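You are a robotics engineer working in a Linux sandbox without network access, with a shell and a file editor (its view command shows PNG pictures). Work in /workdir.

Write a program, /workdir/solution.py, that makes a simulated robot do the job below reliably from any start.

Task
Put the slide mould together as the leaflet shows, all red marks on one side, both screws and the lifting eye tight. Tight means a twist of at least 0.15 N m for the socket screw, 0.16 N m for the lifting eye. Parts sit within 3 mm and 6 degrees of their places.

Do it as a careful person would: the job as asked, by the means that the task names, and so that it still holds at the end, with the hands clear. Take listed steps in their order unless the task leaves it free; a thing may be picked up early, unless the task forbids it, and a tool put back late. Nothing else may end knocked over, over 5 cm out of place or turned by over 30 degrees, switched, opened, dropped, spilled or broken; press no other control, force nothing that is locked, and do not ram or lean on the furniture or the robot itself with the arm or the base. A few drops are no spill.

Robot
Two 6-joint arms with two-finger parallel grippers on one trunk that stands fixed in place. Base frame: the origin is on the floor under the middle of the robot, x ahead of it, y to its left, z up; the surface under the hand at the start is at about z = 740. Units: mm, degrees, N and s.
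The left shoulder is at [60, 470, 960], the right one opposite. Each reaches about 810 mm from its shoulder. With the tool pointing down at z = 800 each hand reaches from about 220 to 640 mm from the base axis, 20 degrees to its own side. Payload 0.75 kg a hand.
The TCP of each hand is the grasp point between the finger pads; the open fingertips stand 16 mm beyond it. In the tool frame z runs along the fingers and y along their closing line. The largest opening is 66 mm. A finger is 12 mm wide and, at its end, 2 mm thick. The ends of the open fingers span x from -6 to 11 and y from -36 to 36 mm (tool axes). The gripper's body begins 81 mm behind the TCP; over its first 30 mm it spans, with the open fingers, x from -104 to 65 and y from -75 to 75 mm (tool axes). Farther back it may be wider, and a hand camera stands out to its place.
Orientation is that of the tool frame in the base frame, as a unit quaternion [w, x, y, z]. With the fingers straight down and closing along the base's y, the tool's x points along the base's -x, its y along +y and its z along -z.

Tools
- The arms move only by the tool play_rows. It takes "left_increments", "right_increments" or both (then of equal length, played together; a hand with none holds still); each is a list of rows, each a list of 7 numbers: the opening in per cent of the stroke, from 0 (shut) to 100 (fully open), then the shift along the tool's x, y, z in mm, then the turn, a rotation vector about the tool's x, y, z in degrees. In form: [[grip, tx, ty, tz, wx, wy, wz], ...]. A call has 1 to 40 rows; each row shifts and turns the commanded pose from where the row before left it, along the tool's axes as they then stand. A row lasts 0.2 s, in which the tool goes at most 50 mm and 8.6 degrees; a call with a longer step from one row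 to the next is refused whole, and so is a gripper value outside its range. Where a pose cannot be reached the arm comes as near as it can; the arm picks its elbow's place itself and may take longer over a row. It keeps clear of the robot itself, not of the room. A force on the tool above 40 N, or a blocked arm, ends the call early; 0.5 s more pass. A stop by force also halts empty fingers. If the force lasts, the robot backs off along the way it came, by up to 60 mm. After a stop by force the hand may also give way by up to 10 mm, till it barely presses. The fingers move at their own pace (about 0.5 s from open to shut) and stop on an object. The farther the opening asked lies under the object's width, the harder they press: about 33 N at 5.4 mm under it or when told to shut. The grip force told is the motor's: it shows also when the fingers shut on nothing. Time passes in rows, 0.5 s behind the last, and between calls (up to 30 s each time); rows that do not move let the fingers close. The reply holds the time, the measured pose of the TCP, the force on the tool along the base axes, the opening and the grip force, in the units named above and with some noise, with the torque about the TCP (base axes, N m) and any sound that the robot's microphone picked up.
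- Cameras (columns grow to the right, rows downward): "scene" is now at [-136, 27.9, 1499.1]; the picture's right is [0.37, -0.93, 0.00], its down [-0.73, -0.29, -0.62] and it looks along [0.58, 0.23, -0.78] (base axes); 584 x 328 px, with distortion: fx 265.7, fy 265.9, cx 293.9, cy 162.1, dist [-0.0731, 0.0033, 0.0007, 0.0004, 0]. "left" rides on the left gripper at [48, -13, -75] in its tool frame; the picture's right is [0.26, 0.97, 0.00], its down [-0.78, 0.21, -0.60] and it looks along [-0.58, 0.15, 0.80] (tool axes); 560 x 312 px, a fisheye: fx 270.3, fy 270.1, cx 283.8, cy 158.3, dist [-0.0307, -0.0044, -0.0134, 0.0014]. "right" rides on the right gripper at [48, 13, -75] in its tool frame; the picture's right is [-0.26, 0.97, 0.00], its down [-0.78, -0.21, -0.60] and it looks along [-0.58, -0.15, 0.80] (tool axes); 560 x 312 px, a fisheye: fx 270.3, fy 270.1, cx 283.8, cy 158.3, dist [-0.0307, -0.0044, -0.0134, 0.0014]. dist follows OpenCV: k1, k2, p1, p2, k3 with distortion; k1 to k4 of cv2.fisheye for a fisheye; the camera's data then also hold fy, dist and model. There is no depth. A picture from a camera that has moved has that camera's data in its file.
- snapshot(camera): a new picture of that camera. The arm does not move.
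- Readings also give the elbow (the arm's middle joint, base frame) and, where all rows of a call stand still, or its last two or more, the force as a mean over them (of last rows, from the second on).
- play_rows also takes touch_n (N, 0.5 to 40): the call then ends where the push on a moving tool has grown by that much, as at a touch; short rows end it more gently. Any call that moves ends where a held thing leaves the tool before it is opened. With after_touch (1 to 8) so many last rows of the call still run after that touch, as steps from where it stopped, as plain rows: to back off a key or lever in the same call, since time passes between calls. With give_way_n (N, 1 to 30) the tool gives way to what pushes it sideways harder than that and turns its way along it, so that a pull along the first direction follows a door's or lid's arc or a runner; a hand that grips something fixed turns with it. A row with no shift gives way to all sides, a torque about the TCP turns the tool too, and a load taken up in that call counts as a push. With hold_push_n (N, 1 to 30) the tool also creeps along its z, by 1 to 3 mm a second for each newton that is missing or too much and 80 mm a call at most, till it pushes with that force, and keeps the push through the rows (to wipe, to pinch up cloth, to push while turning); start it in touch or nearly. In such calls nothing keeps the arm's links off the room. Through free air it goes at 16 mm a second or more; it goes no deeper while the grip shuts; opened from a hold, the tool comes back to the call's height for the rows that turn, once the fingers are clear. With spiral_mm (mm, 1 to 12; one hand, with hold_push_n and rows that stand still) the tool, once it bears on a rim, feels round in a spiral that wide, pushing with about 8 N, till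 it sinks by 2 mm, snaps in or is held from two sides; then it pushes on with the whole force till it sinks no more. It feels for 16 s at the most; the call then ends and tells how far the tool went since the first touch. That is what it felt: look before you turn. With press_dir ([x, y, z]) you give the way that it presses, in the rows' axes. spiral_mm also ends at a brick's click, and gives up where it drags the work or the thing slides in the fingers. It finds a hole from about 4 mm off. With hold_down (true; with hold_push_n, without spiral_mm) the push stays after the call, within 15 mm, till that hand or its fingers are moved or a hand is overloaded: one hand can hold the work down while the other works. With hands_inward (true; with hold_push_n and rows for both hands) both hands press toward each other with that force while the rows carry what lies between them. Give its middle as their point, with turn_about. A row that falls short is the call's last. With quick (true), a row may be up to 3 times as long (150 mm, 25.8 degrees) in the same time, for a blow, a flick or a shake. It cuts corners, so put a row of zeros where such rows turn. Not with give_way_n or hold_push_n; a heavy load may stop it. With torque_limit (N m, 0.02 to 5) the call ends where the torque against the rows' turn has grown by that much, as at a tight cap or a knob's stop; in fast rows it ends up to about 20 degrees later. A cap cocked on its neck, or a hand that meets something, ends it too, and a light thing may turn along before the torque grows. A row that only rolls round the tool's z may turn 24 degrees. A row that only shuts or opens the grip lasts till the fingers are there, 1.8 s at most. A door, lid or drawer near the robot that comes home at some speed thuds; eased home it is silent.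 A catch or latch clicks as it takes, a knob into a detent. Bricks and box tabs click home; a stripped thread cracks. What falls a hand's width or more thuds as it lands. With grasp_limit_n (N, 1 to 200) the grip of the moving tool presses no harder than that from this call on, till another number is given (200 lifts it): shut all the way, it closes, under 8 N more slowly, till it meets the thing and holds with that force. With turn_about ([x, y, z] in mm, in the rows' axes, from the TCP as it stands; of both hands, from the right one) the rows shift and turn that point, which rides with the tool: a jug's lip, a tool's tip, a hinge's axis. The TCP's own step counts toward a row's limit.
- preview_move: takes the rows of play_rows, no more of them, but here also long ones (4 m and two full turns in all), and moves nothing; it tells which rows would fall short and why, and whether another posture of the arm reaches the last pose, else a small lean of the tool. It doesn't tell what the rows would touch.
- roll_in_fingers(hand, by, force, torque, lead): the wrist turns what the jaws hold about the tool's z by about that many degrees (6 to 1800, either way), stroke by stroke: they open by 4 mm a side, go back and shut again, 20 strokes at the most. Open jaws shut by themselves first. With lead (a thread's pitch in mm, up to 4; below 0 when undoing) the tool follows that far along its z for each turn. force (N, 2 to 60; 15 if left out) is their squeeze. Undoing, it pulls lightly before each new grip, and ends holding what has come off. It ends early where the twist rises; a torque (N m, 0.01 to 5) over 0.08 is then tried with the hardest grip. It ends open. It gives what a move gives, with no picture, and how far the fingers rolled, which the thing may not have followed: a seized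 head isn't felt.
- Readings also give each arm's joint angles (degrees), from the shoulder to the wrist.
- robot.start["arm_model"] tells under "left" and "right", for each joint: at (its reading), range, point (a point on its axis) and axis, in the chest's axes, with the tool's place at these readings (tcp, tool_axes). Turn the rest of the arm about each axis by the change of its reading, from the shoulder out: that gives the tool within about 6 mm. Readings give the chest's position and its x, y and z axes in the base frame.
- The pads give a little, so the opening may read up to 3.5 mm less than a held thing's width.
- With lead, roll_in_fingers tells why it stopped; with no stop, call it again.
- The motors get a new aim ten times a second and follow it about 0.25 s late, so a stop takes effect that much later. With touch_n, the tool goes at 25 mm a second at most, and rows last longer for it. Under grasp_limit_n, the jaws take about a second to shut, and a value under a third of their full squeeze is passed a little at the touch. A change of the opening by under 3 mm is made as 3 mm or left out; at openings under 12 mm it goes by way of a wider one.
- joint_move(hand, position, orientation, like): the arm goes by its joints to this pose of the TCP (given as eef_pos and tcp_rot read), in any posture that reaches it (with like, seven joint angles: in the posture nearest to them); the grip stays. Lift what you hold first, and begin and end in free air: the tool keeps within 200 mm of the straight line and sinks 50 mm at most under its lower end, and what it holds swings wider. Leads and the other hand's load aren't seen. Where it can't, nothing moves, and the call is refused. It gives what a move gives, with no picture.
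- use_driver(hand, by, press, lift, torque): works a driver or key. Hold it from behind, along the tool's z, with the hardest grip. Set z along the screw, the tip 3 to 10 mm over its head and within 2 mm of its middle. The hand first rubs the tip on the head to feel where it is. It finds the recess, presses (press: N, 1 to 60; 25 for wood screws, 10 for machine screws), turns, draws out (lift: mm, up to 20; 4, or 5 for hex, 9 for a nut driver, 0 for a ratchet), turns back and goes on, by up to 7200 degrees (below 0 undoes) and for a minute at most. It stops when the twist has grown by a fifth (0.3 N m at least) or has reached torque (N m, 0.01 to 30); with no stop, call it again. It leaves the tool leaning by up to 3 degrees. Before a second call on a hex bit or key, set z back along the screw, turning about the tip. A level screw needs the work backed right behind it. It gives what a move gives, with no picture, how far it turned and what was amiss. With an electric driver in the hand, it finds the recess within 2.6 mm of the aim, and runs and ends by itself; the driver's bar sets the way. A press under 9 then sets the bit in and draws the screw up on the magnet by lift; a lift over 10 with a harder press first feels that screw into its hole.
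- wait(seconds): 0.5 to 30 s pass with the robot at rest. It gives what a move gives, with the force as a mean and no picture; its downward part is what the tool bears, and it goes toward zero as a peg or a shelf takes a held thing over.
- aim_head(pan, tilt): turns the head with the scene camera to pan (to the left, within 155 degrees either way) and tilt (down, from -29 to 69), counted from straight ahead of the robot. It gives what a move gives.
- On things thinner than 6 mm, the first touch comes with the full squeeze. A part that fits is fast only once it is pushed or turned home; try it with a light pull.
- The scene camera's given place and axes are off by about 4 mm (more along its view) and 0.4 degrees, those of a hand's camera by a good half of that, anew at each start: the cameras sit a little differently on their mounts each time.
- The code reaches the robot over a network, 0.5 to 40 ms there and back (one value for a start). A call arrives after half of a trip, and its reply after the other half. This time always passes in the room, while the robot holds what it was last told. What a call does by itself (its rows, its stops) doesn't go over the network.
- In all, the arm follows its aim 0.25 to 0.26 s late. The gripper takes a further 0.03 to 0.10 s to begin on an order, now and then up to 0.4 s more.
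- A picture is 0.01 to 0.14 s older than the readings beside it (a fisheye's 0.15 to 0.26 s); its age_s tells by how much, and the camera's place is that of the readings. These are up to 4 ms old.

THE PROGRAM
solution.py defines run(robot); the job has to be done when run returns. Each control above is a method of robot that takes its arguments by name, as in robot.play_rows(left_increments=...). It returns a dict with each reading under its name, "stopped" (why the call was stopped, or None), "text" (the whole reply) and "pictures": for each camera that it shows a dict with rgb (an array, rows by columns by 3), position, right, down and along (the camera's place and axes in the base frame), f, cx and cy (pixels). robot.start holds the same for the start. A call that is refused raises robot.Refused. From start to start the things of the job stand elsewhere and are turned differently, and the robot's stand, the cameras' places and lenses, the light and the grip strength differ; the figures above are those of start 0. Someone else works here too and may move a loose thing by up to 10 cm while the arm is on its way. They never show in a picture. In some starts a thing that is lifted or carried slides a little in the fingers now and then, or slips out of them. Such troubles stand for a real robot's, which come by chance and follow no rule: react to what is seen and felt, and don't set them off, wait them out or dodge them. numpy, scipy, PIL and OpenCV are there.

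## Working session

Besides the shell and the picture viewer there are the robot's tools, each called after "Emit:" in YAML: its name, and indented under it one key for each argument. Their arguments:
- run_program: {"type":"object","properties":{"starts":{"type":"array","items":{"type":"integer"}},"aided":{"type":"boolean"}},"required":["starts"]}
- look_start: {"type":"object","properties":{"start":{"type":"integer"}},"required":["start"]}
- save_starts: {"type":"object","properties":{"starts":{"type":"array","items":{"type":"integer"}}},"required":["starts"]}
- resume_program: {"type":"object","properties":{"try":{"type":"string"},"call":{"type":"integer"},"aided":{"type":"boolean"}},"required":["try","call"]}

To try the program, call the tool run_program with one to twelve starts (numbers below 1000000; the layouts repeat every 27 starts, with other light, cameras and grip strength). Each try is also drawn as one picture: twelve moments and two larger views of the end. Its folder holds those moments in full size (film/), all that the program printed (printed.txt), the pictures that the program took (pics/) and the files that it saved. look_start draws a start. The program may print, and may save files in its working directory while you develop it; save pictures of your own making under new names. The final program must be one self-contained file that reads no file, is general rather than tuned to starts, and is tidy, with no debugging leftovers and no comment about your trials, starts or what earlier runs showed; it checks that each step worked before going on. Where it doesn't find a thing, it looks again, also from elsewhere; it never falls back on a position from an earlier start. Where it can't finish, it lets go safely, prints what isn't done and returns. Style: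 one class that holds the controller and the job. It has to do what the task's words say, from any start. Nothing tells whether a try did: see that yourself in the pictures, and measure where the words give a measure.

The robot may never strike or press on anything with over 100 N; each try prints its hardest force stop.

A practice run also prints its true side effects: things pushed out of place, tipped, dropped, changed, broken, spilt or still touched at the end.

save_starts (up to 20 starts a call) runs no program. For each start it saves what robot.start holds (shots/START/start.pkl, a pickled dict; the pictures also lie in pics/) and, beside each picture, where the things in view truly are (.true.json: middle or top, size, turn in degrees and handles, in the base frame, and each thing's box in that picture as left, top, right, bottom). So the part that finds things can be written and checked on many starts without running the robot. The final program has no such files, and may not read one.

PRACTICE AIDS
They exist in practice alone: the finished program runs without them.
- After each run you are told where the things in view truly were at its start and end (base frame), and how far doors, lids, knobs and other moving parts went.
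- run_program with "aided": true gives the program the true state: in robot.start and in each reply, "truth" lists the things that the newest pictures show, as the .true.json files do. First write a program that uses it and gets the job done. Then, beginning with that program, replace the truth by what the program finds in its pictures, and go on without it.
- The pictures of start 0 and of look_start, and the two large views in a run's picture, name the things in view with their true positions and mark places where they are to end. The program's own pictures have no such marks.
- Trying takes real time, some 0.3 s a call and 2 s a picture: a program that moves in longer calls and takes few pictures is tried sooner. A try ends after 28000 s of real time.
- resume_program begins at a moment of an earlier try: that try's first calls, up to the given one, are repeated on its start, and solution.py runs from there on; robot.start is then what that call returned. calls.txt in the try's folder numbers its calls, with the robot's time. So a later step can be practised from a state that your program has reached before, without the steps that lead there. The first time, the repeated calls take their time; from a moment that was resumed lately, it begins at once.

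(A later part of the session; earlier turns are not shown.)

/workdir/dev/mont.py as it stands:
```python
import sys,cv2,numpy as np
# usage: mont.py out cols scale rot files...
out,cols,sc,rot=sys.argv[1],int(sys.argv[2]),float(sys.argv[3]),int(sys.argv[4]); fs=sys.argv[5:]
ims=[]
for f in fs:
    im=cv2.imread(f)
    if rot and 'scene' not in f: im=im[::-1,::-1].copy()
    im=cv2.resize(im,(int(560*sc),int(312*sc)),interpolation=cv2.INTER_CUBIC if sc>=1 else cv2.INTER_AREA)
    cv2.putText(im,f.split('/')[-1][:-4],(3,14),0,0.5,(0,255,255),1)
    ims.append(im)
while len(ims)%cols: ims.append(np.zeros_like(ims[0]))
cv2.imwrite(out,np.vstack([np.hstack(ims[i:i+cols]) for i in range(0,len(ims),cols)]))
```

```bash
cd /workdir; cat src/f_job.py | sed -n 1000,1310p
```

```text
    def hangs_well(self, arm, width):
        """Tells whether a large part hangs as it was gripped, and has not prised the fingers open. Less will do after some tries."""
        tilt, prised = angle_between((arm.grasp.held @ arm.hold)[:3, 2], Z), self.reading(arm, 'opening') - width
        self.log('  hangs', tilt, prised)  #D
        return tilt < 7 and prised < 1 if len(arm.part.tried) < 4 else tilt < 13

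    def draw_in(self, arm):
        """Slides a gripped part over the table to where the shoulder can lift it."""
        tool = self.tool(arm)
        shift = best_slide(arm, self.room(), tool)
        self.log('  strain', strain(arm, tool, arm.load), 'slide', shift)  #D
        if shift.any():
            load, arm.load = arm.load, None
            try:
                self.line(arm, shifted(tool, shift), 6, free=False)
            finally:
                arm.load = load if arm.part else None
            self.log('  slid', (self.tool(arm) - tool)[:3, 3], strain(arm, self.tool(arm), load))  #D

    def check_grip(self, arm):
        if self.reading(arm, 'opening') < 0.4 * arm.grasp.width:
            self.miss(arm)

    def let_go(self, arm, pose, seat=None):
        """Opens the fingers on a part that has come to rest at a pose, and rises clear of it."""
        part, grasp = arm.part, arm.grasp
        top = carry(pose, part.kind.points)[:, 2].max() - carry(self.tool(arm), TIPS)[:, 2].min()
        arm.part = arm.load = None
        if seat:
            self.lodge(part, Record(on=self.base, place=inverse(self.base.pose) @ pose, seat=seat))
        else:
            self.settle(part, pose)
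        self.grip(arm, grasp.width + 4 if seat and seat.tight else grasp.opening)
        self.rise(arm, max(45, top + 15))

    def set_down(self, arm, pose):
        """Puts the held part on the table."""
        tool = raised(pose @ inverse(arm.hold), arm.grasp.short)
        self.travel(arm, raised(tool, 30))
        self.check_grip(arm)
        self.line(arm, raised(tool, 12), 8)
        arm.load = None
        tall = carry(tool, TIPS)[:, 2].min() > TABLE + 12 and not arm.part.kind.large
        for depth in (-3, -7, -11, -15) if tall else [0.5 if arm.grasp.short else -1.5]:
            self.line(arm, raised(tool, depth), 4, free=False)
            if (self.tool(arm) - tool)[2, 3] > depth + 2:
                break
        shift = (self.tool(arm) @ arm.hold - pose)[:3, 3]
        self.log('  set down', shift)  #D
        self.let_go(arm, shifted(pose, shift * (1, 1, 0)))

    def lay_down(self, arm):
        """Lowers the held part till it rests on whatever is under it, and lets go."""
        tool, arm.load = self.tool(arm), None
        height = headroom(self.room().near, tool @ arm.hold, arm.part.kind.points)
        self.line(arm, raised(tool, -height - 3), 5, free=False, touch_n=8)
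        self.let_go(arm, self.tool(arm) @ arm.hold)

    def line_up(self, arm, seat, place):
        """Brings the held part just over its seat, by sight. Gives the pose that it is to come to."""
        part = arm.part
        above = raised(self.base.pose @ place @ inverse(arm.hold), seat.entry + 18)
        ahead, aside = unit(above[:3, 0] * (1, 1, 0)), unit(above[:3, 1] * (1, 1, 0))
        steps = [100 * ahead, 110 * aside, -110 * aside, 70 * ahead + 70 * aside, 70 * ahead - 70 * aside]
        offers = [shifted(above, step + 12 * Z) for step in steps]
        if not part.name.endswith('plate'):
            offers = [above, raised(above, 15), raised(above, 35), shifted(above, 40 * ahead + 30 * Z)]
        if part.kind.mass > 0.5:
            lowest = solve(arm, raised(above, 12))[0][1] + 0.3
            if strain(arm, above, arm.load) > LIFTABLE - 0.5:
                lowest = max(lowest, self.joints(arm)[1] + arm.zeros[1] + 0.3)
            offers = [raised(offer, height) for height in (0, 25, 50, 75) for offer in offers + [shifted(above, -110 * ahead)]]
            offers = [offer for offer in offers if solve(arm, within_reach(arm, offer))[0][1] < lowest
                      or strain(arm, np.array([offer, above]), arm.load).max() < LIFTABLE - 0.2]
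        before, sights = self.base.pose, [self.base] + self.riders(self.base)
        if part.name in ('washer', 'screw'):
            offers = [shifted(offer, -back * ahead) for offer in offers[:2] for back in (11, 25, 40)] + offers
            sights = [new_body(SHAPES['screw hole'], self.base.pose @ frame((*place[:2, 3], 65)))]
        view = self.look_at([arm], lambda arm: offers, sights)
        self.check_grip(arm)
        self.weigh_up(view, arm)
        close = self.keep_up_with(view, arm, self.base)
        goal = self.base.pose @ place
        if not close or np.linalg.norm((self.base.pose - before)[:2, 3]) > 15:
            if not np.isfinite(grasp_costs(arm, self.room(), goal[None], arm.grasp, seat, True)[0]):
                raise RuntimeError('the base has been moved')
            self.travel(arm, raised(goal @ inverse(arm.hold), seat.entry + 30))
            view = self.look(arm)
            self.track(view, self.base, widely=False)
            goal = self.base.pose @ place
        if part.name in ('washer', 'screw'):
            return self.centred(view, goal, TABLE + (63 if part.name == 'washer' else 63.8))
        if np.linalg.norm((self.tool(arm) @ arm.hold - goal)[:2, 3]) > 12:
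            self.line(arm, raised(goal @ inverse(arm.hold), seat.entry + 30), 12)
            self.line(arm, raised(goal @ inverse(arm.hold), seat.entry + 14), 8)
            self.weigh_up(self.look(arm), arm)
        return goal

    def centred(self, view, goal, level):
        """A pose over a screw hole, moved to where a picture shows the dark opening that plate and washer leave."""
        rim = frame((*goal[:2, 3], level))
        found = fit(view, [new_body(SHAPES['screw hole'], rim)], rim, (1.5, 1.5, 0, 0, 0, 0), 1.5)
        self.log('  centred', found.score, found.seen, (found.pose - rim)[:2, 3])  #D
        self.note_hole(view, found)  #D
        return shifted(goal, (found.pose - rim)[:3, 3]) if found.score > 0.4 and found.seen[0] >= 9 else goal

    def close_in(self, arm, tool, within):
        """Comes down to a pose in free air, and again with a corrected aim till it is within so many mm sideways.

        Every joint takes a run-up, so that its friction acts the same way each time."""
        end, top = joint_path(arm, [tool, raised(tool, 9)])
        way = np.where(end < top, -1, 1) * np.maximum(np.abs(end - top), RUN_UP)
        self.line(arm, pose_at(arm, end - way), 8)
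        end, light = end - arm.zeros, not arm.load or strain(arm, tool, arm.load) < LIFTABLE - 0.3
        aim = end - lag_at(arm, end, way)
        for again in range(4 if light else 1):
            if light:
                self.steer(arm, end - way - lag_at(arm, end, -way))
            self.steer(arm, aim)
            self.log('  closing in', (self.tool(arm) - tool)[:3, 3])  #D
            if np.linalg.norm((self.tool(arm) - tool)[:3, 3] * (1, 1, 0.3)) < within + 0.1 * again:
                break
            aim = aim + (end - self.joints(arm)).clip(-1, 1) * (0.7 if again else 1)

    def bear_down(self, arm, tool):
        """Goes down to a pose at which a heavy part rests, so that the arm no longer carries it."""
        load, arm.load = arm.load, None
        try:
            self.line(arm, raised(tool, -2.5), 3, free=False)
        finally:
            arm.load = load if arm.part else None

    def rock_in(self, arm, goal, tool):
        """Lowers the core, and shifts it about till both of its tabs drop into their notches. Tells whether they did."""
        self.bear_down(arm, tool)
        for shift in ROCKING:
            gap = (self.tool(arm) - tool)[2, 3]
            self.log('  lowered to', 0, (self.tool(arm) - tool)[:3, 3], self.reading(arm, 'ft_force'))  #D
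            if gap < 2.2:
                break
            aside = shifted(tool, goal[:3, :3] @ shift)
            self.sync(arm)
            self.line(arm, raised(aside, gap + 1), 2.5, free=False)
            self.bear_down(arm, aside)
        return (self.tool(arm) - tool)[2, 3] < 2.2

    def lower(self, arm, seat, goal, astray, searching):
        """Lowers the held part into its seat; tells whether it got there.

        A screw first catches its washer if that lies astray. searching: it feels for the way at the rim."""
        part, tool, last = arm.part, goal @ inverse(arm.hold), max(seat.short, arm.grasp.short)
        if solve(arm, tool)[1] < 1:
            raise RuntimeError(f'the {part.name} cannot be put in as it now hangs')
        if not seat.entry:
            self.close_in(arm, raised(tool, last + 0.8), 0.4)
            self.grip(arm, arm.grasp.width + 0.8)
            return True
        dragging = np.linalg.norm(astray) > 1.7
        self.close_in(arm, shifted(tool, astray * (0.85 if dragging else 0.4) + (seat.entry + 3) * Z), 1.0 if part.kind.large else 0.5)
        self.log('  over seat', step_between(goal, self.tool(arm) @ arm.hold))  #D
        arm.bumped, lag = True, self.joints(arm) - arm.aim
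        if part.name == 'core':
            return self.rock_in(arm, goal, tool)
        if dragging:
            self.sink(arm, tool[2, 3] + seat.entry - 3.5, lag)
            self.log('  caught', astray, (self.tool(arm) - tool)[:3, 3])  #D
            self.line(arm, shifted(tool, -0.6 * unit(astray) + (seat.entry - 3) * Z), 2, free=False)
            self.log('  dragged', (self.tool(arm) - tool)[:3, 3])  #D
            lag = None
        plug = part.name.endswith('plug')
        for depth in [*np.arange(seat.entry - 7, last + 2, -10), last]:
            at_rim = (self.tool(arm) - tool)[2, 3] > seat.entry - 2
            if not depth and part.kind.large:
                self.bear_down(arm, tool)
            elif lag is None:
                self.line(arm, raised(tool, depth or -2.5), 3, free=False)
            else:
                self.sink(arm, tool[2, 3] + min(depth or -2, seat.entry - 6) - 2.5 * plug, lag)
            self.log('  lowered to', depth, (self.tool(arm) - tool)[:3, 3], self.reading(arm, 'ft_force'))  #D
            limit = min(depth + min(3.5, 0.4 * seat.entry), seat.entry - 2.2) - plug
            if (self.tool(arm) - tool)[2, 3] > limit and (searching or not at_rim):
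                self.seek(arm, 8)
                lag = None
            gap = (self.tool(arm) - tool)[:3, 3]
            self.log('  then', gap)  #D
            if gap[2] > limit or np.hypot(*gap[:2]) > 6:
                return part.name.endswith('plate') and gap[2] < seat.entry - 9
            if gap[2] < last + 1:
                break
            tool = shifted(tool, gap * (1, 1, 0))
        return part.name != 'eye' or self.stands(arm, goal)

    def stands(self, arm, goal):
        """Looks whether the held part is upright in its hole, and has not just given way in the fingers."""
        self.weigh_up(self.look(arm), arm)
        pose = self.tool(arm) @ arm.hold
        gap = (pose - goal)[:3, 3]
        self.log('  stands', gap, angle_between(pose[:3, 2], Z))  #D
        return angle_between(pose[:3, 2], Z) < 7 and np.hypot(*gap[:2]) < 5 and gap[2] < 3

    def washers_under(self, seat):
        return [thing for thing in self.things
                if thing.name == 'washer' and thing.goal and seat.thread and (thing.goal.place == seat.place)[:2].all()]

    def straying(self, washer, look):
        """How far a washer lies from its hole. A screw's tip can draw it back from nearby."""
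        seen = not look or self.inspect(washer)
        astray = (washer.pose - self.base.pose @ washer.goal.place)[:3, 3] * (1, 1, 0)
        if not seen or np.linalg.norm(astray) > 9:
            washer.done = False
            raise RuntimeError('the washer has been pushed aside')
        return astray

    def put_in(self, arm, seat, pose):
        """Puts the held part into a seat on the base. The eye gets its first turn there, so that it stands."""
        part, place = arm.part, seat.place @ flat(0, 0, 0, yaw_of(inverse(self.base.pose) @ pose) * seat.spins)
        part.homes.append(Record(on=self.base, place=place, seat=seat))
        for count, peck in enumerate([None] * 3 if part.kind.large else PECKS + [None] * 2):
            astray = sum((self.straying(washer, count > 0) for washer in self.washers_under(seat)), np.zeros(3))
            if seat.spins and solve(arm, self.base.pose @ place @ inverse(arm.hold))[1] < 6:
                places = spins_of(place)
                tools = self.base.pose @ places @ inverse(arm.hold)
                place = places[tool_costs(arm, self.room(), tools, arm.grasp.snug, lift_from(seat), seat.tight).argmin()]
            goal = self.line_up(arm, seat, place)
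            aside = turn(Z * heading(self.tool(arm)[:3, 0])) @ (*(peck or (0, 0)), 0)
            if self.lower(arm, seat, shifted(goal, aside), astray, searching=peck is None):
                break
            self.rise(arm, max(15, seat.entry + 18 - (self.tool(arm) @ arm.hold - goal)[2, 3]))
        else:
            raise RuntimeError(f'the {part.name} does not go in')
        if seat.thread and part.name == 'eye':
            start = self.tool(arm)
            foot = (goal[:3, 3] + carry(start, arm.hold[:3, 3])) / 2
            self.glide(arm, first_stroke(arm, self.room(), raised(start, -2), foot), free=False)
            part.turned = -turn_of(self.tool(arm) @ inverse(start))[2] % 360
            self.log('  first stroke', part.turned, (self.tool(arm) @ arm.hold - goal)[:3, 3])  #D
            goal = goal @ flat(0, 0, 0, -part.turned)
        part.felt = True
        self.let_go(arm, goal, seat)

    # ------------------------------------------------------------ tightening, pressing and checking

    def feel_along(self, arm, path, strokes):
        """Turns what the fingers hold step by step, till it stays behind and so forces them apart.

        Gives how far it did that (far below zero if they slid off it), and the least opening."""
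        least = self.reading(arm, 'opening')
        for aim in self.ahead_of_lag(arm, path)[0]:
            self.steer(arm, aim)
            opening = self.reading(arm, 'opening')
            least = max(min(least, opening), strokes.narrowest)
            self.note_feel(arm)  #D
            if not -5 < opening - least < strokes.forced or arm.aim is not aim:
                break
        return opening - least, least

    def tighten(self, part):
        """Turns a screw or the eye, which stands in its thread, stroke by stroke. Tells whether it got tight.

        It is tight when its flats force the jaws apart, which takes well over the twist that is asked for."""
        seat, room, eye = part.seat, self.room(part), part.name == 'eye'
        foot = carry(self.base.pose, seat.place[:3, 3])
        plans = [plan for plan in (strokes_at(arm, room, foot, eye) for arm in self.arms) if plan]
        if not plans:
            raise RuntimeError(f'there is no room to turn the {part.name}')
        strokes = min(plans, key=lambda plan: plan.cost)
        arm, facing, shift, sag = strokes.arm, heading(part.pose[:3, 1]), np.zeros(3), 0.0
        self.log('STROKES', arm.name, strokes.cost, strokes.lean, len(strokes.poses))  #D

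        def next_stroke():
            poses = [shifted(pose, shift + Z * max(0, strokes.fall - part.turned / 360 * PITCH)) for pose in strokes.poses]
            askew = [abs((heading(pose[:3, 1]) - facing + 90) % 180 - 90) * eye for pose in poses[:max(1, len(poses) - 2)]]
            return poses[next((index for index, angle in enumerate(askew) if angle < 5.5), int(np.argmin(askew))):]

        def drawn_from(pose):
            """How far the shut fingers are from a pose, along their closing line and in height."""
            error, across = (self.tool(arm) - pose)[:3, 3], unit(pose[:3, 1] * (1, 1, 0))
            return (error @ across * across + error * Z).clip(-3, 3)

        arm.opening = strokes.opening + 6
        self.travel(arm, raised(next_stroke()[0], 40))
        if not self.track(self.look(arm), self.base, widely=False):
            self.keep_up_with(self.look(arm), arm, self.base)
            raise RuntimeError('the base has been moved')
        shift = (carry(self.base.pose, seat.place[:3, 3]) - foot) * (1, 1, 0)
        self.line(arm, next_stroke()[0], 6, free=False)
        full, stop, proofs, misses = 360 * seat.thread / PITCH, None, 0, 0
        for _ in range(int(2 * full / (10 * len(strokes.poses))) + 8):
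            poses = next_stroke()
            aims = [raised(pose, -sag) for pose in poses]
            self.grip(arm, strokes.opening)
            self.glide(arm, way_back(arm, self.tool(arm), aims), free=False)
            width = self.grip(arm, 0)
            start, errors, forced = self.joints(arm), [drawn_from(poses[0])], 0.0
            if not -4 < width - strokes.width < 4:
                misses, shift = misses + 1, shift - Z
                if misses > 3 or eye:
                    raise RuntimeError(f'the fingers lost the {part.name} while turning it')
            elif stop and eye or part.turned > strokes.loose * full:
                forced, least = self.feel_along(arm, joint_path(arm, aims[1:]), strokes)
                if forced <= -5:
                    shift[2] = max(-2, shift[2] - 0.6)
                elif not eye and least > 11.3 and part.turned > full + 300:
                    shift[2] = min(2, shift[2] + 0.6)
            else:
                stop = self.glide(arm, joint_path(arm, aims[1:]), free=False, **({'torque_limit': 0.3} if eye else {}))
            angle = sweep_of(arm, start, self.joints(arm))
            part.turned += angle
            facing = heading(self.tool(arm)[:3, 1]) + 3.5 * max(0, self.reading(arm, 'opening') - width) * eye
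            part.place = seat.place @ flat(0, 0, -min(seat.thread, part.turned / 360 * PITCH), facing - 90 - yaw_of(self.base.pose))
```

```bash
cd /workdir; cat src/f_job.py | sed -n 1310,1589p
```

```text
            part.place = seat.place @ flat(0, 0, -min(seat.thread, part.turned / 360 * PITCH), facing - 90 - yaw_of(self.base.pose))
            self.settle(self.base, self.base.pose)
            error = np.mean(errors + [drawn_from(poses[-1])] * (angle > 10 * len(poses) - 15), 0)
            shift, sag = shift + 0.7 * error * (1, 1, 0), np.clip(sag + 0.6 * error[2], -4, 4)
            self.note_stroke(arm, part, part.turned, angle, width, stop, poses, forced, error, shift, sag)  #D
            proofs += forced >= strokes.forced
            if proofs == strokes.proofs:
                break
        self.grip(arm, strokes.opening)
        self.rise(arm, 45)
        return proofs == strokes.proofs

    def poise(self, part, points, height, shift=(0, 0, 0)):
        """Brings the tips of the shut fingers over the best of some points of a part, the earlier the better.

        The part may stand that much higher, and be shifted. Gives the arm, and its pose with the tips just at the point."""
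        tools = np.array([pose @ new_grasp((0, 0, 0), 0, lean, 0, 0, depth=0).pose
                          for point in points for lean in (0, -15, 15, -30, 30) for pose in spins_of(frame(point))])
        room, offers = self.room(part), []
        for arm in self.arms:
            turns = np.array([np.linalg.norm(step_between(self.tool(arm), tool)[3:]) for tool in tools])
            costs = np.max([tool_costs(arm, room, frame(step + 2 * Z) @ tools, finger_points(0), 30) for step in (0, shift)], 0)
            costs += turns / 60 + 8 * (1 + tools[:, 2, 2]) + 2 * arm.parked + np.arange(len(tools)) // 120
            offers.append((costs.min(), arm, tools[costs.argmin()]))
        cost, arm, tool = min(offers, key=lambda offer: offer[0])
        if not np.isfinite(cost):
            return None, None
        arm.opening = 0
        self.travel(arm, raised(tool, height + 25))
        self.line(arm, raised(tool, height + 10), 5)
        return arm, tool

    def ease_off(self, arm):
        """Lifts the tips of the shut fingers off what they press on."""
        tool = self.tool(arm)
        self.line(arm, raised(tool, 10), 4, free=False)
        self.line(arm, raised(tool, 45), 10)
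        arm.opening = 40

    def press(self, part):
        """Pushes a part down into its seat. Gives how far over that it is felt to be then."""
        home = self.base.pose @ part.seat.place
        height = (part.pose - home)[2, 3]
        arm, tool = self.poise(part, [carry(home, part.kind.crown)], max(0, height))
        if arm:
            self.line(arm, raised(tool, -12), 3, free=False)
            self.log('  pressed', (self.tool(arm) - tool)[:3, 3], self.reading(arm, 'ft_force'))  #D
            height = (self.tool(arm) - tool)[2, 3]
            self.ease_off(arm)
        return height

    def slide(self, part, shift, height=0):
        """Draws a part along under the fingertips; it may stand that much higher than noted. Tells whether there was room."""
        middle = middle_of(part)
        points = np.vstack([middle, carry(part.pose, part.kind.marks[0][0][2][:30])])
        points[:, 2] = heights_of([part], self.wall)[cells_of(points)]
        points[0, 2] = max(points[0, 2], middle[2])
        points = sorted(points[points[:, 2] > TABLE], key=lambda point: np.linalg.norm((point - middle)[:2]))
        arm, tool = self.poise(part, points, height, shift)
        if arm:
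            self.close_in(arm, raised(tool, height + 4), 1)
            start, lag = self.tool(arm), self.joints(arm) - arm.aim
            aims = joint_path(arm, straight(arm, start, shifted(start, shift + 2.5 * unit(shift)), 4)) - arm.zeros - lag
            self.play(arm, [arm.aim] * int(10 + height / 2) + list(aims), 2, hold_push_n=6 + 12 * part.kind.mass, press_dir=self.down(arm))
            self.log('  slid', shift, (self.tool(arm) - tool)[:3, 3], self.reading(arm, 'ft_force'))  #D
            self.adopt(part, Record(on=part.on, pose=shifted(part.pose, (self.tool(arm) - tool)[:3, 3] * (1, 1, 0))))
            self.ease_off(arm)
        return bool(arm)

    def drag(self, part, height=0):
        """Draws a part that cannot be gripped or made out where it lies toward open table. It then has to be found anew."""
        room, rim, middle = self.room(part), carry(part.pose, part.kind.rim), middle_of(part)

        def remoteness(shift):
            barred = np.mean([room.near[cells_of(rim + share * shift)] > rim[:, 2] + 2 for share in (0.3, 0.65, 1)])
            return 300 * barred + np.linalg.norm(middle + shift - TABLE_MIDDLE) / 3 - min(40, room.free[cells_of(rim + shift)].mean())

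        try:
            shifts = sorted((turn(Z * angle) @ X * length for angle in range(0, 360, 15) for length in (30, 55)), key=remoteness)
            any(self.slide(part, shift, height) for shift in shifts[:8])
        finally:
            self.uproot(part)
            part.homes = []

    def finish(self, part):
        """Sees to it that a part in its seat is home there and tight; else it is stuck, and has to be put in anew."""
        def height():
            if not self.inspect(part):
                self.uproot(part)
                raise RuntimeError(f'the {part.name} is not in its place')
            ends = part.kind.points if part.kind.large else [(0, 0, 0)]
            return (carry(part.place, ends) - carry(seat.place, ends))[:, 2].max() - 0.7 * part.kind.large

        seat, felt, part.felt = part.seat, part.felt, False
        gap = 0.0 if felt and seat.thread else height()
        for _ in range(3 if part.name == 'washer' else 0):
            astray = (part.pose - self.base.pose @ seat.place)[:3, 3]
            if 3.5 < np.linalg.norm(astray) < 30 and abs(astray[2]) < 3 and self.slide(part, -astray * (1, 1, 0)):
                gap = height()
        off = step_between(seat.place, part.place)
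        if seat.thread:
            tight = gap < 4 and self.tighten(part)
            gap = 0.0 if tight and part.turned / 360 * PITCH > 0.8 * seat.thread else height() + seat.thread
            part.done = tight and gap < 2
            part.stuck = gap > 2 and (part.turned < 360 or not tight)
        else:
            askew = np.hypot(*off[:2]) > 4.5 if part.name == 'washer' else abs(off[1]) + 1.54 * abs(off[5]) > 2.3
            if part.name in ('washer', 'core') and askew:
                gap = np.inf
            elif part.name != 'washer' and (gap > 2 or part.name.endswith('plug')):
                pressed, seen = self.press(part), height()
                gap = pressed if part.name.endswith('plug') else min(pressed, seen)
            part.done = gap < 2.5 or part.name == 'washer' and not askew
            part.stuck = not part.done
        if part.done and part.name != 'washer':
            part.place = seat.place @ flat(0, 0, -seat.thread, yaw_of(part.place) * seat.spins)
            self.settle(self.base, self.base.pose)
        self.note_done(part, gap)  #D

    # ------------------------------------------------------------ the whole job

    def hop(self, part):
        """Takes a part one hop toward its goal; tells whether it is seen to be home there."""
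        seat, route = part.goal, next((arm.route for arm in self.arms if arm.part is part), None)
        if not route:
            for thing in [self.base] + [home.on for home in part.homes] + [part.on, part]:
                if thing and thing.pose is None:
                    self.find(thing)
            if part.seat is not seat or part.stuck:
                if part.kind.mass > 0.5:
                    self.survey()
                if len(part.tried) in (5, 10) and part.on is None and not part.kind.large:
                    part.tried.append(None)
                    self.drag(part)
                    return False
                route = self.plan(part, seat)
                for washer in self.washers_under(seat) if route.seat and part.seat is not seat else []:
                    washer.done = False
                    self.persist(self.hop, washer)
                if not self.take(part, route):
                    return False
        if route and route.seat:
            self.put_in(route.arm, route.seat, route.end)
        elif route:
            self.set_down(route.arm, route.end)
        if part.seat is seat:
            self.finish(part)
        return part.done

    def put_aside(self, arm):
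        """Puts the held part on the table, where there is room and strength for that."""
        kind, room = arm.part.kind, self.room()
        if headroom(room.near, self.tool(arm) @ arm.hold, kind.points) < 15:
            self.rise(arm, 20)
        tool, out = self.tool(arm), distance_from(arm.root[:3, 3])
        least = out(tool[None, :3, 3])[0] - 30 if strain(arm, tool, arm.load) > LIFTABLE + 0.3 else 0
        stations = table_stations(kind, room, kind.rests, [distance_from(tool[:3, 3])])
        if carry(arm.route.start, kind.points)[:, 2].min() < TABLE + 2 and kind.large:
            stations.append(new_station([arm.route.start], cost=4))
        offers = [(cost + station.cost, pose) for station in stations if out(station.poses[:1, :3, 3])[0] > least
                  for cost, pose in zip(grasp_costs(arm, room, station.poses, arm.grasp, None, True), station.poses)]
        cost, pose = min(offers, key=lambda offer: offer[0], default=(np.inf, None))
        if np.isfinite(cost):
            self.set_down(arm, pose)

    def recover(self):
        """After a mishap, empties the hands if that can be done well, and lifts them clear."""
        for arm in self.arms:
            if arm.part:
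                arm.load = load_of(arm.part.kind, arm.hold)
                self.check_grip(arm)
                self.put_aside(arm)
            elif not arm.parked:
                tool = self.tool(arm)
                if clearance(arm, self.room(), tool[None], bulk(arm))[0] < 45:
                    self.grip(arm, max(arm.opening, min(STROKE, self.reading(arm, 'opening') + 6)))
                    self.rise(arm, 50, clear_way(tool))
                arm.opening = STROKE

    def persist(self, step, *details):
        """Repeats a step, with a recovery after each mishap, till it tells that it is done."""
        trouble = None
        for _ in range(TRIES):
            try:
                if trouble:
                    self.recover()
                trouble = None
                if step(*details):
                    return
            except Exception as error:
                trouble = error
                self.log('TROUBLE', trouble)  #D
        raise RuntimeError(trouble or 'a part could not be put in its place')

    def assemble(self, name, seat):
        """Brings the nearest part of that name into its seat, by as many hops and tries as it takes."""
        def remoteness(part):
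            return min(np.linalg.norm((part.pose - arm.root)[:2, 3]) for arm in self.arms) if part.pose is not None else 999

        part = min((thing for thing in self.things if thing.name == name and not thing.done), key=remoteness)
        part.goal = seat
        if part.pose is not None:
            self.persist(self.memorise)
        self.persist(self.hop, part)

    def fetch_early(self, part):
        """Moves a part to a free place if it lies on another, or if the grown mould would bar the way to it.

        Tells whether all is well."""
        if part.pose is None and part.last is None:
            return True
        if part.pose is None:
            self.find(part)
        kind, left = part.kind, self.arms[0].root[:3, 3]
        top = new_body(SHAPES['top plate'], self.base.pose @ dict(STEPS)['top plate'].place)
        rooms = self.room(part), self.room(part, [top])
        places = table_stations(kind, rooms[1], kind.rests[:1], [distance_from(left, least=430)])
        places = [pose for place in places if place.cost < 2 for pose in place.poses]
        if not places:
            return True
        stations = [new_station(spins_of(part.pose) if kind.round else [part.pose]), new_station(places)]
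        now, later = (min(best_routes(kind, self.arms, room, stations), key=lambda route: route.cost, default=None)
                      for room in rooms)
        if not now or later and later.cost < now.cost + 12 and not part.on:
            return True
        self.note_route(part, now)  #D
        if self.take(part, now):
            self.set_down(now.arm, now.end)
        return False

    def get_ready(self):
        self.call('aim_head', pan=5, tilt=55)
        self.survey()
        self.calibrate_arms()
        self.survey()
        leftmost = max(carry(thing.pose, thing.kind.points)[:, 1].max() for thing in self.standing())
        self.area = (*TABLE_AREA[:3], leftmost - 20)
        key = self.guesses(self.scene, self.thing('key rest'), (TABLE_AREA[0], 420, *self.area[2:]), 5)[0]
        if key.score > 0.55 and key.colour > 0.28:
            self.settle(self.thing('key rest'), key.pose)
        found = [self.locate(thing) for thing in self.things[:8] if thing.pose is None]
        self.chart()
        if all(found):
            self.offside |= cv2.dilate(self.clutter.astype(np.uint8), disc(8)) > 0
        self.ready, self.before = True, Record(view=self.scene, poses=[thing.pose for thing in self.things])
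        self.note_world()  #D
        for name in ('bush', 'eye'):
            self.persist(self.fetch_early, self.thing(name))

    def leave_off(self):
        """Lets go of whatever is held, and takes both hands clear."""
        for attempt in range(4):
            try:
                for arm in self.arms:
                    if arm.part and attempt:
                        self.lay_down(arm)
                self.recover()
                if not any(arm.part for arm in self.arms):
                    for arm in self.arms:
                        self.park(arm)
                    return
            except Exception as trouble:
                print(f'While taking the hands clear: {trouble}.')

    def run(self):
        steps = list(STEPS)
        try:
            self.get_ready()
            while steps:
                self.assemble(*steps[0])
                steps.pop(0)
            print('The mould is put together.')
        except Exception as trouble:
            self.log('TROUBLE', trouble)  #D
            print(f'Stopped: {trouble}. Not done: {", ".join(name for name, _ in steps)}.')
        self.leave_off()


def run(robot):
    MouldJob(robot).run()
```

```bash
cd /workdir; grep -n -E "TROUBLE|SKIP|NOTHOME|DONE|ROUTE" runs/052_start169/out.txt | cut -c1-170 | head -90; cat dev/ex.sh
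```

```text
52:69 ROUTE t=158 insert right grasp 5 cost 23.1 lean 0->0 [ 279. -230.  740.] -> [390.  20. 740.] table
60:88 ROUTE t=191 insert left grasp 5 cost 7.4 lean 0->0 [390.  20. 740.] -> [432. 146. 765.] seat
77:118 DONE insert 0.94 dT [2.9 3.3] yaw 0 tilt 0 foot 25(25) [ 0. -0.]
78:120 ROUTE t=253 size plug right grasp 13 cost 16.1 lean 6->6 [ 500. -287.  762.] -> [270.  65. 740.] table
87:138 ROUTE t=280 size plug left grasp 4 cost 8.0 lean 0->0 [271.  66. 740.] -> [383. 143. 765.] seat
106:172 DONE size plug 1.05 dT [2.2 2.6] yaw 0 tilt 0 foot 25(25) [ 0.84 -0.64]
107:174 ROUTE t=334 date plug right grasp 13 cost 16.1 lean 6->6 [ 501. -337.  762.] -> [270.  65. 740.] table
116:192 ROUTE t=362 date plug left grasp 4 cost 8.0 lean 0->0 [270.  65. 740.] -> [450. 146. 765.] seat
119:199 ROUTE t=380 date plug left grasp 3 cost 8.8 lean 6->6 [270.  65. 740.] -> [450. 146. 765.] seat
123:202 ROUTE t=383 date plug left grasp 4 cost 8.0 lean 0->0 [364.  84. 765.] -> [450. 146. 765.] seat
132:211 TROUBLE the date plug is not where it was
143:226 ROUTE t=434 date plug left grasp 5 cost 9.4 lean 6->6 [232. 139. 740.] -> [450. 146. 765.] seat
145:228 TROUBLE the left arm did not get there: out of reach
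146:231 ROUTE t=443 date plug left grasp 3 cost 10.6 lean 6->6 [232. 139. 740.] -> [450. 146. 765.] seat
167:266 DONE date plug 1.11 dT [2.2 2.8] yaw 0 tilt 0 foot 25(25) [ 1.02 -0.33]
168:268 ROUTE t=488 pin right grasp 10 cost 11.0 lean 18->18 [ 600. -335.  744.] -> [336.  96. 745.] seat
192:303 DONE pin 1.09 dT [3.4 2.3] yaw 0 tilt 0 foot 5(5) [-0.18  0.89]
193:305 ROUTE t=553 pin right grasp 8 cost 14.5 lean 6->6 [ 600. -286.  744.] -> [270.  65. 740.] table
201:316 TROUBLE the pin slipped out of the fingers
208:322 ROUTE t=576 pin right grasp 7 cost 14.7 lean 0->0 [ 600. -287.  744.] -> [375.   5. 740.] table
217:340 ROUTE t=603 pin left grasp 7 cost 7.1 lean 0->0 [375.   6. 740.] -> [329. 182. 745.] seat
238:371 DONE pin -0.64 dT [3.6 2.2] yaw 0 tilt 0 foot 5(5) [-0.24  0.1 ]
239:373 ROUTE t=655 pin right grasp 8 cost 16.3 lean 6->6 [ 599. -235.  744.] -> [270.  65. 740.] table
248:392 ROUTE t=684 pin left grasp 9 cost 8.8 lean 12->12 [269.  65. 740.] -> [535. 109. 745.] seat
251:400 ROUTE t=703 pin left grasp 5 cost 9.5 lean 12->12 [270.  64. 740.] -> [535. 109. 745.] seat
278:443 DONE pin 0.95 dT [2.9 1. ] yaw 0 tilt 0 foot 5(5) [0.31 0.9 ]
279:445 ROUTE t=765 pin right grasp 9 cost 15.9 lean 12->12 [ 598. -186.  744.] -> [270.  95. 740.] table
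288:464 ROUTE t=794 pin left grasp 7 cost 7.0 lean 0->0 [270.  97. 740.] -> [529. 195. 745.] seat
311:500 DONE pin 0.60 dT [3.4 2.4] yaw 0 tilt 0 foot 5(5) [0.25 0.11]
313:503 ROUTE t=852 cavity plate left grasp 0 cost 7.4 lean 12->12 [282. 374. 740.] -> [433. 146. 765.] seat
337:536 DONE cavity plate 0.96 dT [2.8 1.8] yaw 0 tilt 0 foot 25(25) [0.07 1.  ]
339:539 ROUTE t=902 core right grasp 4 cost 41.8 lean 0->0 [ 411. -255.  740.] -> [390.  20. 740.] table
346:551 TROUBLE the core slipped out of the fingers
350:554 ROUTE t=925 core right grasp 3 cost 42.1 lean 6->6 [ 412. -255.  740.] -> [390.  20. 740.] table
360:575 ROUTE t=970 core left grasp 13 cost 9.9 lean 0->0 [391.  22. 740.] -> [432. 146. 782.] seat
377:605 DONE core 1.11 dT [3.1 1.6] yaw 0 tilt 0 foot 41(42) [-1.93  1.14]
379:608 ROUTE t=1042 top plate left grasp 4 cost 7.7 lean 0->0 [452. 373. 740.] -> [430. 147. 791.] seat
399:639 DONE top plate 0.51 dT [3.4 2.1] yaw 0 tilt 0 foot 51(51) [-1.93  1.14]
400:641 ROUTE t=1099 eye right grasp 52 cost 26.3 lean 40->61 [458. -50. 753.] -> [385. 144. 792.] seat
417:669 ROUTE t=1140 eye left grasp 13 cost 9.1 lean 0->0 [384. 144. 792.] -> [514. 153. 798.] seat
447:754 DONE eye 0.00 dT [2.1 2.9] yaw 176 tilt 0 foot 52(52) [-0.79  0.13]
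448:756 ROUTE t=1358 bush left grasp 12 cost 10.1 lean 12->12 [398. -44. 740.] -> [385. 145. 792.] seat
453:762 ROUTE t=1370 bush right grasp 36 cost 64.3 lean 50->40 [282.  -5. 782.] -> [ 371. -119.  752.] table
458:769 TROUBLE the bush is not where it was
482:832 TROUBLE the bush is nowhere to be seen
488:843 ROUTE t=1572 bush left grasp 0 cost 45.6 lean 35->60 [397. -48. 752.] -> [385. 145. 792.] seat
493:850 ROUTE t=1596 bush right grasp 34 cost 66.2 lean 56->34 [282.   3. 782.] -> [379. -44. 752.] table
496:854 ROUTE t=1617 bush right grasp 4 cost 25.7 lean 55->36 [379. -22. 752.] -> [385. 145. 792.] seat
501:860 ROUTE t=1627 bush left grasp 0 cost 45.6 lean 30->60 [398. -48. 752.] -> [385. 145. 792.] seat
506:867 ROUTE t=1654 bush left grasp 12 cost 8.6 lean 12->12 [394. -28. 740.] -> [385. 145. 792.] seat
607:1025 TROUBLE the bush does not go in
609:1028 TROUBLE the left arm did not get there: stopped in row 9 (left hand): the force on the tool passed its limit at 47 N (the readings are from after the stop); the 
611:1036 ROUTE t=1857 bush left grasp 10 cost 7.3 lean 0->0 [339.  58. 740.] -> [385. 143. 792.] seat
615:1039 ROUTE t=1861 bush left grasp 33 cost 60.6 lean 56->34 [429. 126. 846.] -> [400. -30. 752.] table
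624:1048 TROUBLE the bush is not where it was
637:1072 TROUBLE there is no way to take the bush to its place
671:1167 TROUBLE the bush is nowhere to be seen
705:1264 TROUBLE the bush is nowhere to be seen
735:1355 TROUBLE the bush is nowhere to be seen
736:1355 SKIP bush
#!/bin/bash
# ex.sh run lo hi [pattern] [width]
awk -v a=$2 -v b=$3 '$1>=a && $1<=b' /workdir/runs/$1/out.txt | grep -E "${4:-.}" | sed -E 's/ +/ /g; s/\[ /[/g; s/\. /.0 /g' | cut -c1-${5:-170}
```

```bash
cd /workdir; bash dev/ex.sh 052_start169 755 900 . 200 | head -90; ls runs/052_start169/dbg | awk -F_ '$1>=756 && $1<=900' | tr '\n' ' '
```

```text
756 ROUTE t=1358 bush left grasp 12 cost 10.1 lean 12->12 [398.0 -44.0 740.] -> [385.0 145.0 792.] seat
759 track bush 0.12 [54] [-0.09 2.09 0.0 0.0 0.0 0.0 ] dT [3.2 -6.3] yaw 0 tilt 59 foot -7(0)
759 guesses bush hand (394,-29 0 e36 c80) (396,-29 0 e36 c79) (394,-29 0 e36 c79) (397,-32 -167 e23 c93) (397,-31 -46 e23 c82) dT [-0.5 6.6] yaw 0 tilt 59 foot -7(0)
762 track bush 0.11 [55] [0.87 -0.06 0.0 0.0 0.0 0.0 ] dT [4.1 -8.4] yaw 0 tilt 59 foot -7(0)
762 guesses bush hand (393,-28 0 e52 c75) (393,-28 0 e53 c73) (395,-28 0 e43 c64) (402,-29 -77 e34 c74) (281,-4 0 e60 c19) dT [-1.1 7.8] yaw 0 tilt 59 foot -7(0)
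762 ROUTE t=1370 bush right grasp 36 cost 64.3 lean 50->40 [282.0 -5.0 782.] -> [371.0 -119.0 752.] table
766 track bush 0.12 [47] [0.38 2.29 0.0 0.0 0.0 0.0 ] dT [-113.0 29.1] yaw 0 tilt 59 foot -7(41)
766 guesses bush hand (399,-29 -58 e66 c13) (389,-29 48 e54 c10) (397,-36 -131 e42 c24) (392,-34 -90 e31 c38) (402,-33 0 e42 c13) dT [4.4 6.5] yaw 0 tilt 59 foot -7(12)
769 track bush 0.24 [49] [-0.12 1.31 0.0 0.0 0.0 0.0 ] dT [-113.5 30.1] yaw 0 tilt 59 foot -7(41)
769 guesses bush hand (335,78 0 e15 c51) (343,82 -60 e4 c67) (337,86 30 e3 c68) (274,-73 -12 e21 c26) (336,80 0 e6 c44) dT [-59.8 114.8] yaw 0 tilt 59 foot -7(88)
769 TROUBLE the bush is not where it was
771 scene camera [0.85 0.84 0.7 0.0 0.0 0.43 0.71 0.73 0.68 0.61 0.0 0.0 0.8 0.84 0.82 0.31 0.36]
771 newcomers []
774 guesses bush hand (399,-27 0 e82 c9) (167,34 0 e83 c0) (391,-27 0 e60 c10) (397,-32 -147 e55 c14) (396,-31 0 e50 c13) dT [4.5 8.3] yaw 0 tilt 59 foot -7(12)
777 guesses bush hand (394,-29 0 e40 c83) (394,-28 0 e40 c82) (397,-31 -169 e31 c97) (397,-31 -169 e31 c97) (396,-30 152 e28 c78) dT [-0.7 7.0 ] yaw 0 tilt 59 foot -7(0)
780 guesses bush hand (169,4 0 e30 c0) (193,8 -92 e15 c0) (182,55 0 e8 c0) (185,57 0 e8 c0) (182,18 -14 e6 c0) dT [-225.5 41.0 ] yaw 0 tilt 59 foot -7(0)
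780 guesses bush scene (513,211 133 e33 c70) (230,-419 61 e22 c75) (389,-30 0 e69 c25) (221,-421 0 e45 c47) (400,-34 -134 e60 c31) dT [118.2 247.4] yaw 0 tilt 59 foot -7(75)
783 guesses bush hand (520,182 89 e13 c64) (540,198 104 e17 c49) (540,197 105 e16 c48) (484,206 0 e5 c61) (542,194 163 e21 c25) dT [125.4 218.6] yaw 0 tilt 59 foot -7(75)
787 guesses bush hand (231,-427 0 e41 c35) (232,-427 0 e39 c32) (219,-425 0 e30 c36) (192,-424 59 e9 c67) (255,-427 0 e24 c33) dT [-163.5 -391.7] yaw 0 tilt 59 foot -7(25)
790 guesses bush hand (224,-428 0 e55 c34) (225,-427 0 e39 c32) (211,-426 0 e36 c37) (184,-427 0 e27 c53) (186,-424 62 e15 c77) dT [-170.3 -392.0 ] yaw 0 tilt 59 foot -7(25)
793 guesses bush hand (238,-439 0 e18 c48) (232,-439 0 e22 c34) (230,-439 59 e9 c59) (239,-444 -2 e13 c48) (236,-446 0 e21 c27) dT [-156.4 -403.8] yaw 0 tilt 59 foot -7(25)
797 guesses bush hand (572,223 88 e26 c51) (531,210 91 e36 c-5) (571,242 89 e10 c42) (569,264 76 e11 c36) (536,210 91 e21 c4) dT [177.7 260.0 ] yaw 0 tilt 59 foot -7(12)
801 guesses bush hand (216,-419 0 e25 c35) (223,-427 61 e13 c52) (267,-429 0 e18 c36) (255,-428 60 e9 c49) (268,-426 59 e3 c60) dT [-178.3 -383.9] yaw 0 tilt 59 foot -7(12)
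804 guesses bush hand (396,-35 175 e56 c74) (395,-32 -75 e44 c89) (390,-31 71 e47 c78) (394,-35 -168 e43 c83) (399,-28 -61 e43 c65) dT [1.7 0.2] yaw 0 tilt 59 foot -7(12)
807 guesses bush hand (394,-22 0 e39 c38) (394,-22 0 e38 c37) (388,-23 0 e33 c41) (390,-17 -3 e27 c50) (276,-14 0 e39 c26) dT [-1.0 13.5] yaw 0 tilt 59 foot -7(25)
810 guesses bush hand (279,-9 -14 e15 c33) (277,-7 0 e16 c25) (280,-14 0 e20 c13) (295,-7 0 e26 c2) (278,-46 -43 e11 c29) dT [-115.3 26.9] yaw 0 tilt 59 foot -7(28)
813 guesses bush hand (397,-35 -166 e58 c85) (397,-35 -166 e58 c83) (396,-35 0 e47 c83) (397,-39 0 e49 c77) (397,-33 0 e35 c84) dT [2.3 0.4] yaw 0 tilt 59 foot -7(12)
816 guesses bush hand (230,-418 61 e22 c81) (251,-419 0 e38 c33) (230,-420 0 e21 c61) (232,-422 0 e18 c61) (244,-420 61 e20 c56) dT [-164.8 -382.2] yaw 0 tilt 59 foot -7(12)
820 guesses bush hand (399,-21 0 e60 c73) (399,-21 0 e59 c72) (397,-21 -13 e50 c71) (401,-23 -41 e47 c64) (393,-24 90 e39 c65) dT [4.7 14.2] yaw 0 tilt 59 foot -7(0)
823 guesses bush hand (590,-113 0 e39 c21) (509,-393 0 e12 c69) (495,-366 44 e8 c70) (511,-405 60 e0 c87) (494,-362 0 e7 c70) dT [196.0 -77.8] yaw 0 tilt 59 foot -7(0)
826 guesses bush hand (624,-141 57 e20 c55) (588,-108 29 e17 c54) (589,-105 0 e15 c49) (587,-88 28 e12 c53) (590,-120 121 e9 c53) dT [229.9 -105.5] yaw 0 tilt 59 foot -7(12)
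829 guesses bush hand (179,213 0 e48 c0) (179,190 0 e48 c0) (178,494 0 e37 c0) (454,211 30 e3 c69) (454,205 -135 e3 c67) dT [-215.8 249.4] yaw 0 tilt 59 foot -7(0)
832 guesses bush hand (554,520 104 e18 c59) (463,209 0 e10 c72) (379,205 0 e17 c58) (464,208 -119 e2 c83) (373,195 134 e7 c71) dT [159.5 556.8] yaw 0 tilt 59 foot -7(12)
832 hunch 0.57 0.20 0.55 [624.85 -141.49 752.0 ]
832 TROUBLE the bush is nowhere to be seen
834 scene camera [0.85 0.83 0.71 0.0 0.0 0.44 0.68 0.72 0.68 0.57 0.0 0.0 0.8 0.83 0.82 0.29 0.35]
834 newcomers []
837 guesses bush hand (396,-34 -168 e57 c83) (396,-34 -168 e57 c77) (393,-32 0 e51 c57) (395,-32 0 e37 c82) (394,-35 0 e36 c79) dT [1.7 1.1] yaw 0 tilt 59 foot -7(12)
840 guesses bush hand (396,-35 -175 e52 c81) (396,-35 -177 e53 c74) (401,-30 -74 e41 c62) (395,-35 0 e31 c79) (392,-37 0 e30 c79) dT [1.9 0.4] yaw 0 tilt 59 foot -7(12)
843 guesses bush hand (397,-38 -163 e43 c95) (397,-38 -162 e43 c95) (394,-30 0 e46 c81) (395,-32 0 e45 c83) (397,-36 0 e37 c87) dT [2.7 -2.9] yaw 0 tilt 59 foot -7(12)
843 ROUTE t=1572 bush left grasp 0 cost 45.6 lean 35->60 [397.0 -48.0 752.] -> [385.0 145.0 792.] seat
847 track bush 0.33 [64] [0.17 0.0 0.02 0.0 0.78 0.0 ] dT [1.4 0.3] yaw 0 tilt 59 foot -7(12)
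847 guesses bush hand (397,-23 0 e42 c70) (397,-22 0 e37 c74) (397,-27 -31 e33 c81) (396,-26 -19 e30 c85) (393,-25 14 e29 c85) dT [2.0 12.2] yaw 0 tilt 59 foot -7(0)
850 track bush 0.31 [73] [-0.75 0.0 -0.19 0.0 0.21 0.0 ] dT [2.5 0.2] yaw 0 tilt 59 foot -7(12)
850 guesses bush hand (393,-27 0 e53 c70) (393,-27 0 e53 c67) (395,-28 0 e48 c62) (282,2 0 e62 c24) (402,-29 -77 e33 c71) dT [-1.2 8.5] yaw 0 tilt 59 foot -7(0)
850 ROUTE t=1596 bush right grasp 34 cost 66.2 lean 56->34 [282.0 3.0 782.] -> [379.0 -44.0 752.] table
854 track bush 0.12 [47] [0.54 0.72 0.0 0.0 0.0 0.0 ] dT [-112.1 38.2] yaw 0 tilt 59 foot -7(41)
854 guesses bush hand (398,-35 -122 e46 c52) (389,-29 54 e52 c26) (398,-34 -106 e35 c60) (404,-34 0 e45 c23) (403,-34 0 e40 c33) dT [3.4 0.6] yaw 0 tilt 59 foot -7(12)
854 ROUTE t=1617 bush right grasp 4 cost 25.7 lean 55->36 [379.0 -22.0 752.] -> [385.0 145.0 792.] seat
857 track bush 0.17 [57] [-0.74 0.0 2.0 0.0 2.27 0.0 ] dT [-4.2 5.3] yaw 0 tilt 59 foot -7(12)
857 guesses bush hand (396,-35 -176 e44 c79) (396,-35 -177 e45 c74) (397,-33 -58 e22 c91) (397,-35 0 e28 c79) (391,-37 0 e28 c75) dT [1.9 0.8] yaw 0 tilt 59 foot -7(12)
860 track bush 0.25 [57] [1.36 0.0 3.36 0.0 -0.24 -0.0 ] dT [-2.2 5.8] yaw 0 tilt 59 foot -7(12)
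860 guesses bush hand (396,-35 -175 e54 c80) (396,-35 -179 e55 c71) (391,-35 0 e39 c73) (391,-33 0 e47 c57) (390,-32 73 e36 c77) dT [1.6 0.6] yaw 0 tilt 59 foot -7(12)
860 ROUTE t=1627 bush left grasp 0 cost 45.6 lean 30->60 [398.0 -48.0 752.] -> [385.0 145.0 792.] seat
864 track bush 0.41 [63] [2.23 0.0 2.06 0.0 -1.23 -0.0 ] dT [-0.5 2.5] yaw 0 tilt 59 foot -7(12)
864 guesses bush hand (392,-25 18 e42 c87) (392,-25 23 e40 c85) (396,-35 -166 e37 c82) (394,-22 0 e35 c79) (394,-22 0 e36 c77) dT [-2.2 10.3] yaw 0 tilt 59 foot -7(12)
867 track bush 0.31 [73] [-1.45 0.0 -0.16 0.0 0.65 0.0 ] dT [3.0 0.6] yaw 0 tilt 59 foot -7(12)
867 guesses bush hand (394,-28 0 e53 c76) (393,-27 0 e53 c70) (395,-29 0 e46 c70) (395,-28 0 e46 c66) (402,-29 -77 e36 c69) dT [-0.9 7.5] yaw 0 tilt 59 foot -7(0)
867 ROUTE t=1654 bush left grasp 12 cost 8.6 lean 12->12 [394.0 -28.0 740.] -> [385.0 145.0 792.] seat
870 track bush 0.39 [54] [-0.3 0.72 0.0 0.0 0.0 0.0 ] dT [-1.2 8.2] yaw 0 tilt 59 foot -7(0)
870 guesses bush hand (397,-31 -167 e39 c98) (393,-26 0 e43 c88) (393,-26 0 e41 c88) (395,-28 0 e31 c90) (395,-28 0 e31 c89) dT [2.6 4.6] yaw 0 tilt 59 foot -7(12)
873 track bush 0.51 [55] [-0.23 0.79 0.0 0.0 0.0 0.0 ] dT [-1.1 8.3] yaw 0 tilt 59 foot -7(0)
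873 guesses bush hand (393,-27 0 e50 c79) (392,-25 0 e54 c71) (395,-27 0 e41 c70) (396,-28 0 e38 c74) (340,93 0 e50 c43) dT [-1.2 8.2] yaw 0 tilt 59 foot -7(0)
877 track bush 0.42 [54] [-0.86 0.5 0.0 0.0 0.0 0.0 ] dT [-2.0 8.8] yaw 0 tilt 59 foot -7(0)
878 at grasp [0.46 0.96 -1.72]
879 shut 22.70 of 24
883 hold bush 0.65 [35] [-2.48 -1.26 1.49 -0.08 -27.42 0.02] tilt 27.1 dT [-1.0 6.4] yaw 0 tilt 58 foot 37(45)
886 hold bush 0.80 [31] [-0.19 -0.44 0.81 0.07 -1.14 0.0 ] tilt 1.3 dT [-2.0 3.6] yaw 0 tilt 31 foot 87(95)
886 track base 0.71 200 [1.46 0.03 0.97 0.03 -0.05 -0.33] dT [2.7 3.6] yaw 0 tilt 0 foot 0(0)
889 closing in [0.74 -0.82 0.53]
891 closing in [-0.16 0.09 0.69]
891 over seat [-0.25 -0.05 14.7 -0.1 0.13 0.1 ]
892 lowered to 4 [-0.15 -0.71 13.72] [-2.4 1.2 18.2]
892 then [-0.15 -0.71 13.72]
897 hold bush 0.78 [33] [0.07 -0.14 -0.4 4.92 -1.42 0.16] tilt 4.9 dT [-2.2 2.5] yaw 0 tilt 32 foot 89(97)
897 track base 0.73 196 [0.09 0.05 0.98 0.02 -0.0 -0.03] dT [2.8 3.7] yaw 0 tilt 0 foot 0(0)
900 closing in [0.67 -1.11 0.56]
0759_guess_bush.jpg 0759_track_bush.jpg 0762_guess_bush.jpg 0762_track_bush.jpg 0766_guess_bush.jpg 0766_track_bush.jpg 0769_guess_bush.jpg 0769_track_bush.jpg 0774_guess_bush.jpg 0777_guess_bush.jpg 0780_guess_bush.jpg 0783_guess_bush.jpg 0787_guess_bush.jpg 0790_guess_bush.jpg 0793_guess_bush.jpg 0797_guess_bush.jpg 0801_guess_bush.jpg 0804_guess_bush.jpg 0807_guess_bush.jpg 0810_guess_bush.jpg 0813_guess_bush.jpg 0816_guess_bush.jpg 0820_guess_bush.jpg 0823_guess_bush.jpg 0826_guess_bush.jpg 0829_guess_bush.jpg 0832_guess_bush.jpg 0837_guess_bush.jpg 0840_guess_bush.jpg 0843_guess_bush.jpg 0847_guess_bush.jpg 0847_track_bush.jpg 0850_guess_bush.jpg 0850_track_bush.jpg 0854_guess_bush.jpg 0854_track_bush.jpg 0857_guess_bush.jpg 0857_track_bush.jpg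 0860_guess_bush.jpg 0860_track_bush.jpg 0864_guess_bush.jpg 0864_track_bush.jpg 0867_guess_bush.jpg 0867_track_bush.jpg 0870_guess_bush.jpg 0870_track_bush.jpg 0873_guess_bush.jpg 0873_track_bush.jpg 0877_track_bush.jpg 0883_hold_bush.jpg 0886_hold_bush.jpg 0886_track_base.jpg 0897_hold_bush.jpg 0897_track_base.jpg 
```

```bash
cd /workdir; grep -n -i "bush" src/b_shapes.py src/e_plan.py | cut -c1-220; python3 dev/mont.py v/a.png 3 1.0 0 runs/052_start169/dbg/0759_track_bush.jpg runs/052_start169/dbg/0777_guess_bush.jpg runs/052_start169/dbg/0813_guess_bush.jpg runs/052_start169/dbg/0837_guess_bush.jpg runs/052_start169/dbg/0877_track_bush.jpg runs/052_start169/dbg/0883_hold_bush.jpg; python3 - <<'E'
import pickle
L=pickle.load(open('/workdir/runs/052_start169/log.pkl','rb'))
print(type(L), len(L))
last=None
for i,e in enumerate(L):
    t=e.get('truth') if isinstance(e,dict) else None
    if t:
        for o in t if isinstance(t,list) else []:
            if 'bush' in o.get('name',''):
                k=str({kk:o[kk] for kk in o if kk not in('box',)})
                if k!=last: print(i,k[:260]); last=k
E
```

```text
src/b_shapes.py:84:                                             'date plug', 'bush', 'screw hole', 'key rest', 'taper', 'butt')}
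src/b_shapes.py:104:    add_ring(top, *BUSH_HOLE, 12, 6.25, shade=1)
src/b_shapes.py:159:    add_rod(shapes['bush'], 0, 0, 5.95, 0, 11, top=False)
src/b_shapes.py:160:    add_rod(shapes['bush'], 0, 0, 11.95, 11, 25.5)
src/b_shapes.py:170:BUSH_HOLE, EYE_HOLE = (-45, 0), (85, 0)
src/e_plan.py:133:    add('bush', 'dark', upright_grasps((0, 0), 24, 14, 10, 60) + rough(lying_grasps(19, 24) + endwise(25.5, 4)),
src/e_plan.py:203:            ('bush', new_seat(*BUSH_HOLE, 52, 11, 0, True))]
src/e_plan.py:206:EYE_STAND = new_seat(*BUSH_HOLE, 52, 11, 0, True)
<class 'dict'> 3
```

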